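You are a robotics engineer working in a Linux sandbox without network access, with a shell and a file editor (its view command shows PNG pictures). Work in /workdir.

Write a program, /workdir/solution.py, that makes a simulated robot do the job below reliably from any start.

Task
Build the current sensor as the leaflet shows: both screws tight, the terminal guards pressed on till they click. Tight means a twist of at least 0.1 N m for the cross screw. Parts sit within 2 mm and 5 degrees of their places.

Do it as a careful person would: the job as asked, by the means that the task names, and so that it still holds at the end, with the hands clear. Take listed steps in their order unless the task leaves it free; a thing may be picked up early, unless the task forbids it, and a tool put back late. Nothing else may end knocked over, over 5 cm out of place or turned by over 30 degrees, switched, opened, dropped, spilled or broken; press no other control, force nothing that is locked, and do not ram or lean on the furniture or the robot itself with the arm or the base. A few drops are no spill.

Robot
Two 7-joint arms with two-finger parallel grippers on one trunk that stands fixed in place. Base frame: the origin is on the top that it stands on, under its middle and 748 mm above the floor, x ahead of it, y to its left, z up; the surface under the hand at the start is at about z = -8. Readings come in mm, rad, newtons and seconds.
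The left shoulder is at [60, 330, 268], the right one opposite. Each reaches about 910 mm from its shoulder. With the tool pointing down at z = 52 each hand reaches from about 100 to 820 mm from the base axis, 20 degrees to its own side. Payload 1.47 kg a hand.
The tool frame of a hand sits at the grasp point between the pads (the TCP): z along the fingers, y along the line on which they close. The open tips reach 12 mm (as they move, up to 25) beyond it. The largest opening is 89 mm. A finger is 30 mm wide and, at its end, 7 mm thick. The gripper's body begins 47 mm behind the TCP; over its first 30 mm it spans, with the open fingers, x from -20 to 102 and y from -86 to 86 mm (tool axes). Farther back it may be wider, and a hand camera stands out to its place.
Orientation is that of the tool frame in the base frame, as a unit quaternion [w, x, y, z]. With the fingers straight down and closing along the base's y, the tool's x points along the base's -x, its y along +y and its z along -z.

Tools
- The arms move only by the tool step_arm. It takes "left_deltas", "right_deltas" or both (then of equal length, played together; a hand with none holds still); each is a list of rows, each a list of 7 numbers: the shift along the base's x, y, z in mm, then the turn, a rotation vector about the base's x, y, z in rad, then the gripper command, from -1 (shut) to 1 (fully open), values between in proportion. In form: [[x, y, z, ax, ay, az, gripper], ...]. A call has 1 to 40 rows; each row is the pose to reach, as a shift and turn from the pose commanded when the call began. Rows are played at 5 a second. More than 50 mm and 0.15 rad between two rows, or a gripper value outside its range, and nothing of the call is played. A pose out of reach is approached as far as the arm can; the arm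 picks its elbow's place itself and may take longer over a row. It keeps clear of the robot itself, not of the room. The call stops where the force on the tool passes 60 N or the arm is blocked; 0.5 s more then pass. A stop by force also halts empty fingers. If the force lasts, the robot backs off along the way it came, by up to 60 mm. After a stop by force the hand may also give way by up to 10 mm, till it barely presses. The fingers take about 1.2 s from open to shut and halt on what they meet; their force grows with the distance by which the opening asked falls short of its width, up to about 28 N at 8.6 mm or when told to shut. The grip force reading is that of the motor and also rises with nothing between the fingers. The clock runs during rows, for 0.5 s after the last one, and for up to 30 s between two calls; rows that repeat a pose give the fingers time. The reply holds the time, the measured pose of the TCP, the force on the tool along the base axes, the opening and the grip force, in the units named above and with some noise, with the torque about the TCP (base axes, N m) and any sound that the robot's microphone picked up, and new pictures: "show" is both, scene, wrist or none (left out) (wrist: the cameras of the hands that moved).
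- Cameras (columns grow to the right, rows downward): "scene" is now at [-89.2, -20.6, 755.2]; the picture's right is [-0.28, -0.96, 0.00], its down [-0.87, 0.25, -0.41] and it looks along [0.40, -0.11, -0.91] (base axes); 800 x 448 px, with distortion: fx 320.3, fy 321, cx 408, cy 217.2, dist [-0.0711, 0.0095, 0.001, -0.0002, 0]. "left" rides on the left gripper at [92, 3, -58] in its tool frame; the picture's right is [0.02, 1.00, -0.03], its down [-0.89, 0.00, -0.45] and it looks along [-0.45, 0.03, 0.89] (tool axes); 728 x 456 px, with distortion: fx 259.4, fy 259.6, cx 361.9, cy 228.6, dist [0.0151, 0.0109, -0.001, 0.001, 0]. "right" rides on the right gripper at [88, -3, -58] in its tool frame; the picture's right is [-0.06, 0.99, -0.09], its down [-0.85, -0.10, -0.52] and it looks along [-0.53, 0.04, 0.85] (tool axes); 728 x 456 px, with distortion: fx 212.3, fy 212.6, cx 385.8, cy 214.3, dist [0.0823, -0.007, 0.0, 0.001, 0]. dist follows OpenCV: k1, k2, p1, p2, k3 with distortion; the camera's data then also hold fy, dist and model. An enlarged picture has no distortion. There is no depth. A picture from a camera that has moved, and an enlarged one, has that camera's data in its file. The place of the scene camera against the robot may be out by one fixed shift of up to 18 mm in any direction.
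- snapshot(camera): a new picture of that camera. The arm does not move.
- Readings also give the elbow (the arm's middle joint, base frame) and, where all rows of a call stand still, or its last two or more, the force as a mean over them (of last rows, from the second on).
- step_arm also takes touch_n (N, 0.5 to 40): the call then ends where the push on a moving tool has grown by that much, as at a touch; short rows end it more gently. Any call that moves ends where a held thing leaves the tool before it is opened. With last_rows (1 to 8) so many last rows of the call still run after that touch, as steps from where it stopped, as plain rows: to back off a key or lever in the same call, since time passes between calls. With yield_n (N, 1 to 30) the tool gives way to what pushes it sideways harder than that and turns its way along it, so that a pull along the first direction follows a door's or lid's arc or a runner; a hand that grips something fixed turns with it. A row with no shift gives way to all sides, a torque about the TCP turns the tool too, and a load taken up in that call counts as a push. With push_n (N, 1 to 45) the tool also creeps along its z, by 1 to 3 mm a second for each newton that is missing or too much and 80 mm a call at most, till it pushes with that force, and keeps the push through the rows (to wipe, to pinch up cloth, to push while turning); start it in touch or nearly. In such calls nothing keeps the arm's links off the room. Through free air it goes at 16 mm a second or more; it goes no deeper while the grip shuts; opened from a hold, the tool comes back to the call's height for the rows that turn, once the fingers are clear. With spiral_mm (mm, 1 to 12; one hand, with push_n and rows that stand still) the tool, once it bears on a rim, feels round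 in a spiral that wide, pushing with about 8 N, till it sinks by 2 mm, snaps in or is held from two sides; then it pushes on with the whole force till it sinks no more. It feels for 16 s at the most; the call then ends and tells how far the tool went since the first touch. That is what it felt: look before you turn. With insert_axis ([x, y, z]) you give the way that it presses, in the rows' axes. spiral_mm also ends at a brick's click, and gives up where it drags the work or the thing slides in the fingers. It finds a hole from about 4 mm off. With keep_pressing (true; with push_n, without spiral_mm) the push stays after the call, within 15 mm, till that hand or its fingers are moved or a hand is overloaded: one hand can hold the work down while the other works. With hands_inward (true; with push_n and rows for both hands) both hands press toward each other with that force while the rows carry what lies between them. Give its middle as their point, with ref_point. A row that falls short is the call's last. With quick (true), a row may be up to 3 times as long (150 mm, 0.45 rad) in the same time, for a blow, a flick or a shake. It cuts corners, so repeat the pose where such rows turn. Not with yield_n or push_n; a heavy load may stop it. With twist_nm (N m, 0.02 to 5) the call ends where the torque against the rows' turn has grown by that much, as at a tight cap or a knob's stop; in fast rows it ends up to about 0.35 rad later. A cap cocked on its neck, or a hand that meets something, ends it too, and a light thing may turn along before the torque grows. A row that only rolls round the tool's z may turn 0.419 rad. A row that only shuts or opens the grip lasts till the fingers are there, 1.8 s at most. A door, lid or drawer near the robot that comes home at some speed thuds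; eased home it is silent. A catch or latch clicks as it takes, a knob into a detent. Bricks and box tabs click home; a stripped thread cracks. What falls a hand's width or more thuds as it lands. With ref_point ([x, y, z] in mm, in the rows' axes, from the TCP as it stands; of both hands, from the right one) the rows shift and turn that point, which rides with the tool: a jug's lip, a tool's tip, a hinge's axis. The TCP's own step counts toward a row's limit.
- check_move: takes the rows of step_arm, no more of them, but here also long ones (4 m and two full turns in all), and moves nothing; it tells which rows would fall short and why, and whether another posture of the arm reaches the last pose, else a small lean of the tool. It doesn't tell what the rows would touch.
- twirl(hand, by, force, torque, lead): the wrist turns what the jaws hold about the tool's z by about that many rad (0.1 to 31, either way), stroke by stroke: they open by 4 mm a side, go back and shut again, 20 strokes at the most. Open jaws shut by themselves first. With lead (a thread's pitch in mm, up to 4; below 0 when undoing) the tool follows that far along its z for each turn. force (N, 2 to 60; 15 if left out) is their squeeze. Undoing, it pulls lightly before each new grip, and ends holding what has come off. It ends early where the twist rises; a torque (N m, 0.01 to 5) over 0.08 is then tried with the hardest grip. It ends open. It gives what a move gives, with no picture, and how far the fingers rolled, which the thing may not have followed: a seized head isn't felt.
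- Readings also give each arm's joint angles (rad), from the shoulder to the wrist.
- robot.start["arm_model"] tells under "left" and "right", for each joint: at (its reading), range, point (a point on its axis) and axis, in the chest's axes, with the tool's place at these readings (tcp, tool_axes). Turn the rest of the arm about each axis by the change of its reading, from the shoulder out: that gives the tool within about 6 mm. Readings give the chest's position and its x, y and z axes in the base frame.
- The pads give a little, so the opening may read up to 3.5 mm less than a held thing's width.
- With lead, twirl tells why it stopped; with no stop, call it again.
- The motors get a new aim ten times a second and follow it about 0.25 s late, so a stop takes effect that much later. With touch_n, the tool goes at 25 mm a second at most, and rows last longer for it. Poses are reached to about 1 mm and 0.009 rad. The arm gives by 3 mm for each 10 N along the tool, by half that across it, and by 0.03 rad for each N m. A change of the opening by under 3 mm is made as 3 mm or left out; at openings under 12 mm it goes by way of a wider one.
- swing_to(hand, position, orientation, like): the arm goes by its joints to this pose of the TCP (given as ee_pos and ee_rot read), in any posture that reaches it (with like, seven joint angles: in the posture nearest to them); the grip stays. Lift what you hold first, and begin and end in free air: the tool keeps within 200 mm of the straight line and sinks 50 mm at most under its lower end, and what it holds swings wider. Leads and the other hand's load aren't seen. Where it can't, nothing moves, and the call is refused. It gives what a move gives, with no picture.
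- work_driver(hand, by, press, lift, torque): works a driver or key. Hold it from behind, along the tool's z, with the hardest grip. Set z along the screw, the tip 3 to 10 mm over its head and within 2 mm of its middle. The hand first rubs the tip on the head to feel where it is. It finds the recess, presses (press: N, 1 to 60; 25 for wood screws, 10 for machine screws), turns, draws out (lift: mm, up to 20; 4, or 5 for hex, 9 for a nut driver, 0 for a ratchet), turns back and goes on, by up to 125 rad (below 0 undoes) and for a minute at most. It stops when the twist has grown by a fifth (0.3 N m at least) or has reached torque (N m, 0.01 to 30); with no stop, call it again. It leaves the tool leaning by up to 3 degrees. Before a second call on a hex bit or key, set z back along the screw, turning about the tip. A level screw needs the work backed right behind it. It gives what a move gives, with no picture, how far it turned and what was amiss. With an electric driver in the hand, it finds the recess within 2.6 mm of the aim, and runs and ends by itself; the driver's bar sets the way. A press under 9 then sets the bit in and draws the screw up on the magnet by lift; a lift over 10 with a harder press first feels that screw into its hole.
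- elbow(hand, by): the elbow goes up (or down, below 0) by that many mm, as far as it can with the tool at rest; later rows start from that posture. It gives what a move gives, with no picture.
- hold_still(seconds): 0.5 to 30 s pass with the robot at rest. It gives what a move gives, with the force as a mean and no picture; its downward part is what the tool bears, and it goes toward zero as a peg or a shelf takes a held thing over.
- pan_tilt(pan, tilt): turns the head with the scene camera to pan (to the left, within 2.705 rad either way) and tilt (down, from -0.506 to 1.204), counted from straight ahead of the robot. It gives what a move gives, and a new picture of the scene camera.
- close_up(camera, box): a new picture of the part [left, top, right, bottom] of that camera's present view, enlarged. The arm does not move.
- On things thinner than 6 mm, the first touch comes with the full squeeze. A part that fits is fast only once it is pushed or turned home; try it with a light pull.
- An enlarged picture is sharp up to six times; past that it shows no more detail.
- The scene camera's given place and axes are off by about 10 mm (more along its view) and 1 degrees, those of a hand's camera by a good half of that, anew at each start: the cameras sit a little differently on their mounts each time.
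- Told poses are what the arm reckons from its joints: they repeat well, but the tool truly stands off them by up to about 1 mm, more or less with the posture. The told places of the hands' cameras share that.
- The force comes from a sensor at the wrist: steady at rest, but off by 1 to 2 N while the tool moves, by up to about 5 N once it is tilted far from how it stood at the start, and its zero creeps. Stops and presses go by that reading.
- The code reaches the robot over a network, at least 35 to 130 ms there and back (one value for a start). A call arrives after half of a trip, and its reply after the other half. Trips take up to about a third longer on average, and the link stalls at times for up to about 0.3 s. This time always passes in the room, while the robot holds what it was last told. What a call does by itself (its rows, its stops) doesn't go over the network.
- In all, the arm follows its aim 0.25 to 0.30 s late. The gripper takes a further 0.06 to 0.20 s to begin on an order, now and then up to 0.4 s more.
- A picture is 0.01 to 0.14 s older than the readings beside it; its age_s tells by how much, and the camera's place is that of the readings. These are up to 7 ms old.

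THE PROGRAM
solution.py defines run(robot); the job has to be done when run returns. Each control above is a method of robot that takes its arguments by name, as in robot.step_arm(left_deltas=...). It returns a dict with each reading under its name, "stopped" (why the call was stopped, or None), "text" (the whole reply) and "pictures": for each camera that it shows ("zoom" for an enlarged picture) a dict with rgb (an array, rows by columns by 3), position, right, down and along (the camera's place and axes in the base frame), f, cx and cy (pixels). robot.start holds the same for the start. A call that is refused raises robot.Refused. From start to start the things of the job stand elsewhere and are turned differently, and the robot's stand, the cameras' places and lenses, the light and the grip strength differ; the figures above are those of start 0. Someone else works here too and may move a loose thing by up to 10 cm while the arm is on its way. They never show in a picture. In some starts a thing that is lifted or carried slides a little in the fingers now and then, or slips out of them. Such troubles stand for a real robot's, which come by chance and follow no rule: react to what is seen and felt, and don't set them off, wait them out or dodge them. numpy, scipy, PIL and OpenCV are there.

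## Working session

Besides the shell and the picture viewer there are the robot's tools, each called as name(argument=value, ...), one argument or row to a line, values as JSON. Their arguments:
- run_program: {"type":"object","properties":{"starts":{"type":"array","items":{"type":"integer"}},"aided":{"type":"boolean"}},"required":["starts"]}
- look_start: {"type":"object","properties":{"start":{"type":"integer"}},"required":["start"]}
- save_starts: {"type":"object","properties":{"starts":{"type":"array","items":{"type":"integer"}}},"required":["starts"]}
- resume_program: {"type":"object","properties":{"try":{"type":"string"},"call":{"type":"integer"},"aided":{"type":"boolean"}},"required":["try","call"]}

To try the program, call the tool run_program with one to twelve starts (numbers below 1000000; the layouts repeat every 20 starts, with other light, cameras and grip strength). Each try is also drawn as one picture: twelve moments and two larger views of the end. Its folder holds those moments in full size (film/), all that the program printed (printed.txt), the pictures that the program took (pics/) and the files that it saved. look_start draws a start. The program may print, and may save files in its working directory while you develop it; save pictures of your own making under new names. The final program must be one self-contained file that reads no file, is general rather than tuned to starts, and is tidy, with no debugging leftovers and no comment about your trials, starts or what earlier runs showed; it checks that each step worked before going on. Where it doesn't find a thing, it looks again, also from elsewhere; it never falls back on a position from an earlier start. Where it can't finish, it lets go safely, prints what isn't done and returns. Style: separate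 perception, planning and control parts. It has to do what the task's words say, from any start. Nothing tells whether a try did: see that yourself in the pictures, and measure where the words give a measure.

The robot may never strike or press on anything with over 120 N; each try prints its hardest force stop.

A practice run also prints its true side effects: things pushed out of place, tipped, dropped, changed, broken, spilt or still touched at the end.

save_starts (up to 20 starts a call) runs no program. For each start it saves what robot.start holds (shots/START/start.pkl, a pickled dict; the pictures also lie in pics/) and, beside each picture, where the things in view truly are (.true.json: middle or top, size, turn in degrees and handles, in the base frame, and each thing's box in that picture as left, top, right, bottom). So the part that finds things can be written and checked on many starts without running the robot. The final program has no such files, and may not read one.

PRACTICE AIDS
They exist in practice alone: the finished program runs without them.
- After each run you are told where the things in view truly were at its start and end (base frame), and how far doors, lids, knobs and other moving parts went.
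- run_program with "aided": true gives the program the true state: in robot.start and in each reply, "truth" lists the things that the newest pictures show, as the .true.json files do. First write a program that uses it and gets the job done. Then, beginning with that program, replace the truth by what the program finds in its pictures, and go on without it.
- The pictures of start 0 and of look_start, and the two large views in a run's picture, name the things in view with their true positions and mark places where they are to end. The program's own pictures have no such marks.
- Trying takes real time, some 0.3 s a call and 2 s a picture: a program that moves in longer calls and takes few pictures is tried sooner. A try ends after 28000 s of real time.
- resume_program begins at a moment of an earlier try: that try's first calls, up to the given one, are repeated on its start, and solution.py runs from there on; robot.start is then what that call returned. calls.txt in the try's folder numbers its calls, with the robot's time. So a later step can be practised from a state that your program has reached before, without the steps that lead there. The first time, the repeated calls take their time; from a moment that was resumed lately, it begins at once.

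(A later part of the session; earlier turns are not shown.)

View /workdir/pics/m.png

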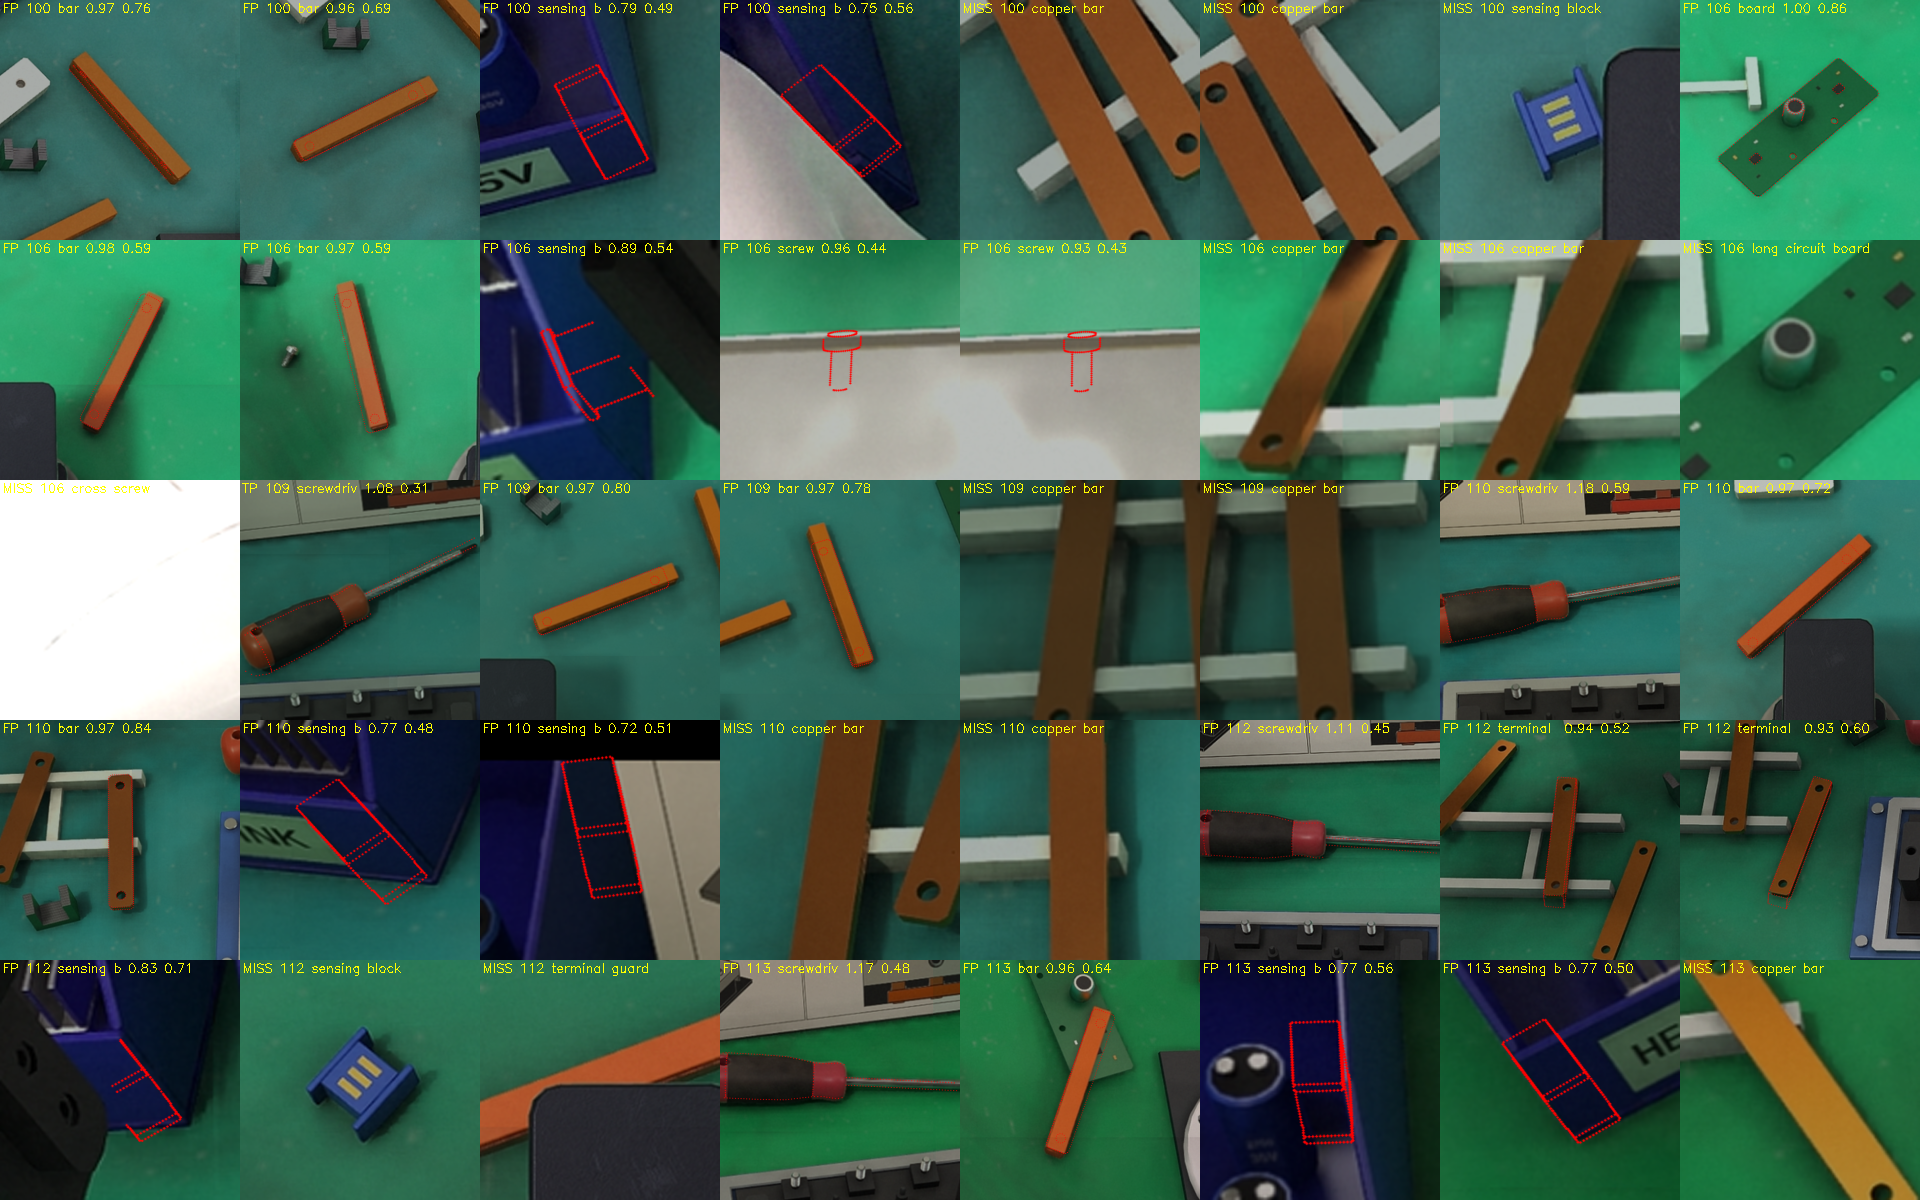

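```bash
cd /workdir && wc -l src/*.py dev/*.py
```

```text
    12 src/00_head.py
    69 src/10_geom.py
   119 src/15_shape.py
   187 src/16_models.py
    55 src/17_kinds.py
   100 src/18_world.py
   261 src/20_picture.py
    78 src/22_colour.py
   104 src/24_calibrate.py
    59 src/26_recognise.py
    51 src/40_kinematics.py
   166 src/42_ways.py
   236 src/50_control.py
    54 src/60_setup.py
   159 dev/dimfit.py
    28 dev/dlib.py
     9 dev/ed.py
    14 dev/mont.py
    35 dev/olib.py
     7 dev/t1.py
    14 dev/t10.py
     9 dev/t11.py
    38 dev/t12.py
     6 dev/t13.py
    26 dev/t14.py
    10 dev/t2.py
    18 dev/t3.py
    21 dev/t4.py
    20 dev/t5.py
     7 dev/t6.py
    10 dev/t7.py
     8 dev/t8.py
     7 dev/t9.py
    44 dev/xlib.py
  2041 total
```

```bash
cd /workdir && cat src/00_head.py src/10_geom.py src/15_shape.py src/16_models.py
```

```text
"""Builds the current sensor: cores, bars, sensing blocks, board, hood, screws, terminal guards."""
import functools
import itertools
import operator

import cv2
import numpy as np
from scipy import ndimage
from scipy.optimize import least_squares
from scipy.spatial import ConvexHull, cKDTree
from scipy.spatial.distance import cdist
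from scipy.spatial.transform import Rotation
# ----------------------------------------------------------------------------------------------
# Geometry (poses are 4 x 4 matrices, lengths in mm)
# ----------------------------------------------------------------------------------------------

EX, EY, EZ = np.eye(3)
first = operator.itemgetter(0)


def unit(v):
    v = np.asarray(v, float)
    return v / (np.linalg.norm(v, axis=-1, keepdims=True) + 1e-12)


def norm(v):
    return float(np.linalg.norm(v))


def wrap(angle, period=2 * np.pi):
    return (angle + period / 2) % period - period / 2


def rot(vector):
    return cv2.Rodrigues(np.asarray(vector, float))[0]


def rotvec(matrix):
    return Rotation.from_matrix(matrix[:3, :3]).as_rotvec()


def pose(position=(0, 0, 0), rotation=None):
    T = np.eye(4)
    T[:3, 3] = position
    if rotation is not None:
        T[:3, :3] = rotation
    return T


def turn(vector):
    return pose(rotation=rot(vector))


def inverse(T):
    return pose(-T[:3, :3].T @ T[:3, 3], T[:3, :3].T)


def apply(T, points):
    return np.asarray(points, float) @ T[:3, :3].T + T[:3, 3]


def shifted(T, shift):
    return pose(T[:3, 3] + shift, T[:3, :3])


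def heading(T):
    return float(np.arctan2(T[1, 0], T[0, 0]))


def tilt(T):
    return float(np.arccos(np.clip(T[2, 2], -1, 1)))


def difference(A, B):
    """The shift and the rotation vector that lead from pose A to pose B."""
    return B[:3, 3] - A[:3, 3], rotvec(B[:3, :3] @ A[:3, :3].T)


def tool_down(position, yaw, pitch=0.0):
    """A tool pose with the fingers down and its x along yaw; pitch leans the hand away from its camera."""
    return pose(position, rot(EZ * yaw) @ rot(EY * -pitch) @ np.diag([1.0, -1.0, -1.0]))
# ----------------------------------------------------------------------------------------------
# Models of the things
# ----------------------------------------------------------------------------------------------

class Shape:
    """A rigid thing as convex solids, with samples of the edges that a camera can see on it."""

    def __init__(self, spacing=2.0, fringe=-0.06):
        self.spacing = spacing
        self.fringe = fringe
        self.points, self.tangents = np.zeros((0, 3)), np.zeros((0, 3))
        self.rounds = np.zeros((0, 4))
        self.solids, self.corners = [], []

    def _fractions(self, length, least=1):
        n = max(least, int(length / self.spacing + 0.371))
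        return (np.arange(n) + 0.5) / n

    def _add(self, points, tangents):
        self.points = np.vstack([self.points, points])
        self.tangents = np.vstack([self.tangents, np.broadcast_to(tangents, points.shape)])

    def line(self, a, b):
        a, b = np.array(a, float), np.array(b, float)
        self._add(a + self._fractions(norm(b - a))[:, None] * (b - a), unit(b - a))

    def loop(self, corners):
        for a, b in zip(corners, np.roll(corners, 1, 0)):
            self.line(a, b)

    def circle(self, x, y, z, radius):
        angles = 2 * np.pi * self._fractions(2 * np.pi * radius, 12)
        ring = np.stack([np.cos(angles), np.sin(angles), 0 * angles], 1)
        self._add((x, y, z) + radius * ring, np.cross(EZ, ring))

    def solid(self, corners):
        corners = np.array(corners, float)
        self.solids.append(np.unique(ConvexHull(corners).equations.round(6), axis=0))
        self.corners.append(corners)

    def prism(self, outline, low, high, edges="tbs"):
        """An upright solid; edges names those that show: t(op), b(ottom), s(ides)."""
        bottom, top = lifted(outline, low), lifted(outline, high)
        self.solid([*bottom, *top])
        if "t" in edges:
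            self.loop(top)
        if "b" in edges:
            self.loop(bottom)
        if "s" in edges:
            for a, b in zip(bottom, top):
                self.line(a, b)

    def cylinder(self, x, y, low, high, radius, top_radius=None, edges="ts"):
        top_radius = radius if top_radius is None else top_radius
        self.solid([*lifted(disc(x, y, radius), low), *lifted(disc(x, y, top_radius), high)])
        if "t" in edges:
            self.circle(x, y, high, top_radius)
        if "b" in edges:
            self.circle(x, y, low, radius)
        if "s" in edges:
            a, b = np.array([x, y, low, radius]), np.array([x, y, high, top_radius])
            self.rounds = np.vstack([self.rounds, a + self._fractions(high - low, 2)[:, None] * (b - a)])

    def scaled(self, scale):
        copy = Shape(self.spacing, self.fringe)
        copy.points, copy.tangents, copy.rounds = self.points * scale, self.tangents, self.rounds * scale
        copy.solids = [planes * (1, 1, 1, scale) for planes in self.solids]
        copy.corners = [corners * scale for corners in self.corners]
        return copy

    def bounds(self):
        corners = np.vstack(self.corners)
        return np.array([corners.min(0), corners.max(0)])

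    @property
    def box(self):
        return np.array(box_corners(*self.bounds.T))

    def edges(self, eye):
        """Edge samples and their tangents, with the outlines of round parts as seen from eye."""
        centres, radii = self.rounds[:, :3], self.rounds[:, 3:]
        side = radii * unit(np.cross(EZ, eye - centres))
        return (np.vstack([self.points, centres + side, centres - side]),
                np.vstack([self.tangents, np.tile(EZ, (2 * len(centres), 1))]))

    def hides(self, points, eye, grown):
        """Which points lie behind the solids, grown by so many mm, as seen from eye."""
        hidden = np.zeros(len(points), bool)
        for planes in self.solids:
            far = planes[:, :3] @ eye + planes[:, 3] - grown
            if far.max() < 0:
                continue
            near = points @ planes[:, :3].T + planes[:, 3] - grown
            crossing = near / np.where(np.abs(near - far) < 1e-9, 1e-9, near - far)
            enters = np.where(near > 0, np.where(far > 0, 2, crossing), 0).max(1)
            leaves = np.where((far > 0) & (near <= 0), crossing, 1).min(1)
            hidden |= enters < leaves
        return hidden

    def distance(self, points):
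        """About how far points lie outside the solids (below 0: inside)."""
        return np.min([(points @ planes[:, :3].T + planes[:, 3]).max(-1) for planes in self.solids], 0)


def lifted(outline, z):
    return np.array([(x, y, z) for x, y in outline], float)


def disc(x, y, radius):
    return [(x + radius * np.cos(a), y + radius * np.sin(a)) for a in np.arange(12) * np.pi / 6]


def rectangle(half_x, half_y, x=0.0, y=0.0, chamfer=0.0):
    corners = []
    for k, (sx, sy) in enumerate(((1, 1), (-1, 1), (-1, -1), (1, -1))):
        pair = [(x + sx * half_x, y + sy * (half_y - chamfer)), (x + sx * (half_x - chamfer), y + sy * half_y)]
        corners += pair[::-1 if k % 2 else 1] if chamfer else pair[:1]
    return corners
SIGNS = (-1, 1)

# Sizes at scale 1. The base's x runs along it, its y toward the two pins, its z up from its underside.
PITCH, STUD_Y, PIN, SCREW_X = 42.52, 41.6, (21.26, 14.18), 70.4
FLOOR_Z, PEDESTAL_Z, STUD_Z, LEDGE_Z, TOWER_Z = 3.8, 10.45, 23.16, 28.3, 32.43
BAR_THICKNESS, HOOD_HEIGHT, HOOD_WALL = 3.75, 21.6, 2.84
CONNECTOR_Y, CONNECTOR_RADIUS = -7.55, 7.0
HEAD_RADIUS, HEAD_HEIGHT, SHANK = 5.15, 3.8, 11.33
PLATE_THICKNESS = 10.0
FULL_GAP = 88.8


def base_shape():
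    s = Shape(2.5)
    s.prism(rectangle(81.2, 49.08), 0, FLOOR_Z, "t")
    for x in (-PITCH, 0, PITCH):
        s.loop(lifted(rectangle(17.05, 10.73, x), 7.93))
        s.loop(lifted(rectangle(15.3, 8.75, x), 7.93))
        for k in SIGNS:
            s.prism(rectangle(8.34, 7.89, x, k * 40.21), FLOOR_Z, PEDESTAL_Z, "ts")
            s.cylinder(x, k * STUD_Y, PEDESTAL_Z + 4, STUD_Z - 1, 2.82, edges="s")
            s.circle(x, k * STUD_Y, STUD_Z, 1.89)
    for k in SIGNS:
        s.cylinder(k * PIN[0], PIN[1], FLOOR_Z, LEDGE_Z, 3.73)
        s.cylinder(k * PIN[0], PIN[1], LEDGE_Z, 33.0, 1.86, edges="s")
        s.prism(rectangle(7.12, 23.26, k * SCREW_X, 0, 1.9), FLOOR_Z, TOWER_Z, "ts")
        s.prism(rectangle(1.79, 20.69, k * 61.48), FLOOR_Z, LEDGE_Z, "ts")
        s.circle(k * SCREW_X, 0, TOWER_Z - 0.6, 2.9)
    return s


def fixture_shape():
    """The blue plate with its frame; the origin lies on the plate, under the base."""
    s = Shape(4.0)
    x, y = 87.55, 53.45
    s.prism(rectangle(x + 24.5, y + 12.5), -PLATE_THICKNESS, 0, "t")
    s.loop(lifted(rectangle(x, y), 4.55))
    s.loop(lifted(rectangle(x + 8.82, y + 8.82, chamfer=3.08), 4.55))
    for k in SIGNS:
        s.prism(rectangle(4.4, y + 5.7, k * (x + 4.41)), 0, 4.55, "")
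        s.prism(rectangle(x + 5.7, 4.4, 0, k * (y + 4.41)), 0, 4.55, "")
        for j in SIGNS:
            s.cylinder(k * (x + 16.79), j * (y + 0.67), 0, 2.62, 4.38, edges="t")
    return s


def core_shape():
    s = Shape(1.0)
    x, y, gap, floor, top = 14.12, 7.52, 8.52, 5.62, 22.65
    outline = [(-x, 0), (x, 0), (x, top), (gap, top), (gap, floor), (-gap, floor), (-gap, top), (-x, top)]
    for k in SIGNS:
        s.loop([(a, k * y, b) for a, b in outline])
        s.prism(rectangle((x - gap) / 2, y, k * (x + gap) / 2), 0, top, "")
    for a, b in outline:
        s.line((a, -y, b), (a, y, b))
    s.prism(rectangle(x, y), 0, floor, "")
    return s


def bar_shape():
    s = Shape(1.5)
    s.prism(rectangle(50.17, 7.64, chamfer=1.9), 0, BAR_THICKNESS, "tb")
    for k in SIGNS:
        for z in (0, BAR_THICKNESS):
            s.circle(k * STUD_Y, 0, z, 3.1)
    return s


def block_shape():
    s = Shape(1.0)
    for k in SIGNS:
        s.prism(rectangle(12.15, 1.2, 0, k * 9.04), 0.2, 13.35)
    s.prism(rectangle(8.12, 7.84), 0, 13.6, "tb")
    for x in (-4.26, 0, 4.26):
        s.loop(lifted(rectangle(1.19, 3.8, x), 13.6))
    return s


def board_shape():
    s = Shape(2.0)
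    s.prism(rectangle(62.45, 20.79, chamfer=1.9), 0, 1.9, "t")
    for k in SIGNS:
        s.circle(k * PIN[0], PIN[1], 1.9, 2.24)
        s.prism(rectangle(3.88, 2.88, k * 42.45, -1.89), 1.9, 2.88, "t")
    s.cylinder(0, CONNECTOR_Y, 1.9, 17.8, CONNECTOR_RADIUS, edges="s")
    for radius in (4.75, 6.15):
        s.circle(0, CONNECTOR_Y, 19.1, radius)
    return s


def hood_shape():
    s = Shape(2.5)
    x, y = 80.83, 26.5
    s.prism(rectangle(x, y), HOOD_HEIGHT - HOOD_WALL, HOOD_HEIGHT, "t")
    s.circle(0, CONNECTOR_Y, HOOD_HEIGHT, 8.34)
    for k in SIGNS:
        s.circle(k * SCREW_X, 0, HOOD_HEIGHT, 3.27)
        s.prism(rectangle(x, HOOD_WALL / 2, 0, k * (y - HOOD_WALL / 2)), 0, HOOD_HEIGHT, "")
        s.line((-x, k * y, 0), (x, k * y, 0))
        for j in SIGNS:
            s.line((j * x, k * y, 0), (j * x, k * y, HOOD_HEIGHT))
    return s


def guard_shape():
    s = Shape(1.5)
    s.prism(rectangle(54.2, 6.42), 0, 13.0)
    return s


def screw_shape():
    """The origin lies under the head, z points from the tip to the head."""
    s = Shape(0.6)
    s.cylinder(0, 0, 0, HEAD_HEIGHT - 1, HEAD_RADIUS, edges="sb")
    s.cylinder(0, 0, HEAD_HEIGHT - 1, HEAD_HEIGHT, HEAD_RADIUS, 4.07, edges="t")
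    s.cylinder(0, 0, 1 - SHANK, 0, 2.79, edges="s")
    s.cylinder(0, 0, -SHANK, 1 - SHANK, 1.94, 2.79, edges="b")
    return s


def driver_shape():
    """The origin lies at the handle's front end, z points from the tip to the handle."""
    s = Shape(2.0)
    profile = [(2, 11.0), (7, 12.2), (17, 11.2), (24, 11.6), (44, 14.8), (64, 15.4), (88, 15.5), (97, 12.5), (102, 5.0)]
    for (low, radius), (high, top_radius) in zip(profile, profile[1:]):
        s.cylinder(0, 0, low, high, radius, top_radius, "st" if high == 24 else "s")
    s.circle(0, 0, 85.5, 15.6)
    s.cylinder(0, 0, -92, 2, 2.6, edges="s")
    return s


def rack_shape(half_span, half_length, height):
    s = Shape(2.5)
    for k in SIGNS:
        s.prism(rectangle(4.0, half_length, k * half_span), 0, height)
    s.prism(rectangle(half_span - 4.0, 4.0), 0, 4.0, "tb")
    return s


def holder_shape():
    s = Shape(1.5)
    s.prism(rectangle(34.1, 13.3, chamfer=1.9), 0, 13.25, "tb")
    for k in SIGNS:
        s.circle(k * 17.0, 0, 12.5, 3.2)
    return s


def tip_reach(gap):
    """How far the fingertips reach beyond the TCP at this opening."""
    return np.sqrt(55.0 ** 2 - (gap / 2 - 9.0) ** 2) - 30.0


def fingers_shape():
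    """The pads and plates of the fully open fingers, in the tool frame."""
    s = Shape(1.0)
    for k, (face, half, end, radius) in itertools.product(SIGNS, ((44.7, 14.8, 10.45, 2.9), (51.72, 16.07, 11.86, 4.2))):
        arc = [(half - radius * (1 - np.cos(a)), end - radius * (1 - np.sin(a))) for a in np.linspace(0, np.pi / 2, 4)]
        outline = [(half, -18), *arc, *[(-x, z) for x, z in arc[::-1]], (-half, -18)]
        front, back = ([(x, k * y, z) for x, z in outline] for y in (face, 46.4))
        s.solid(front + back)
        for a, b in [*zip(front, front[1:]), (front[3], back[3])]:
            s.line(a, b)
    return s


def box_corners(x, y, z):
    return list(itertools.product(x, y, z))


def hand_boxes(gap):
    """The gripper as boxes in the tool frame: finger plates, their backs, links, body and camera."""
    tip, boxes = tip_reach(gap), []
    for x, y, z in (((-16, 16), (0, 7), (tip - 40, tip)), ((-8, 8), (7, 13.5), (tip - 40, tip - 8)),
                    ((-15, 15), (1, 34), (-50, tip - 41))):
        boxes += [(x, sorted(k * (gap / 2 + v) for v in y), z) for k in SIGNS]
    width = 62 + 0.27 * gap
    return boxes + [((-22, 22), (-54, 54), (-80, -47)), ((-10, 10), (-width, width), (-90, -40)),
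                    ((-40, 40), (-50, 50), (-165, -80)), ((66, 104), (-20, 20), (-96, -56))]


@functools.lru_cache(None)
def hand_shape(gap):
    s = Shape(fringe=0.7)
    s.gap = gap  # DEV
    for box in hand_boxes(gap):
        s.solid(box_corners(*box))
    return s
```

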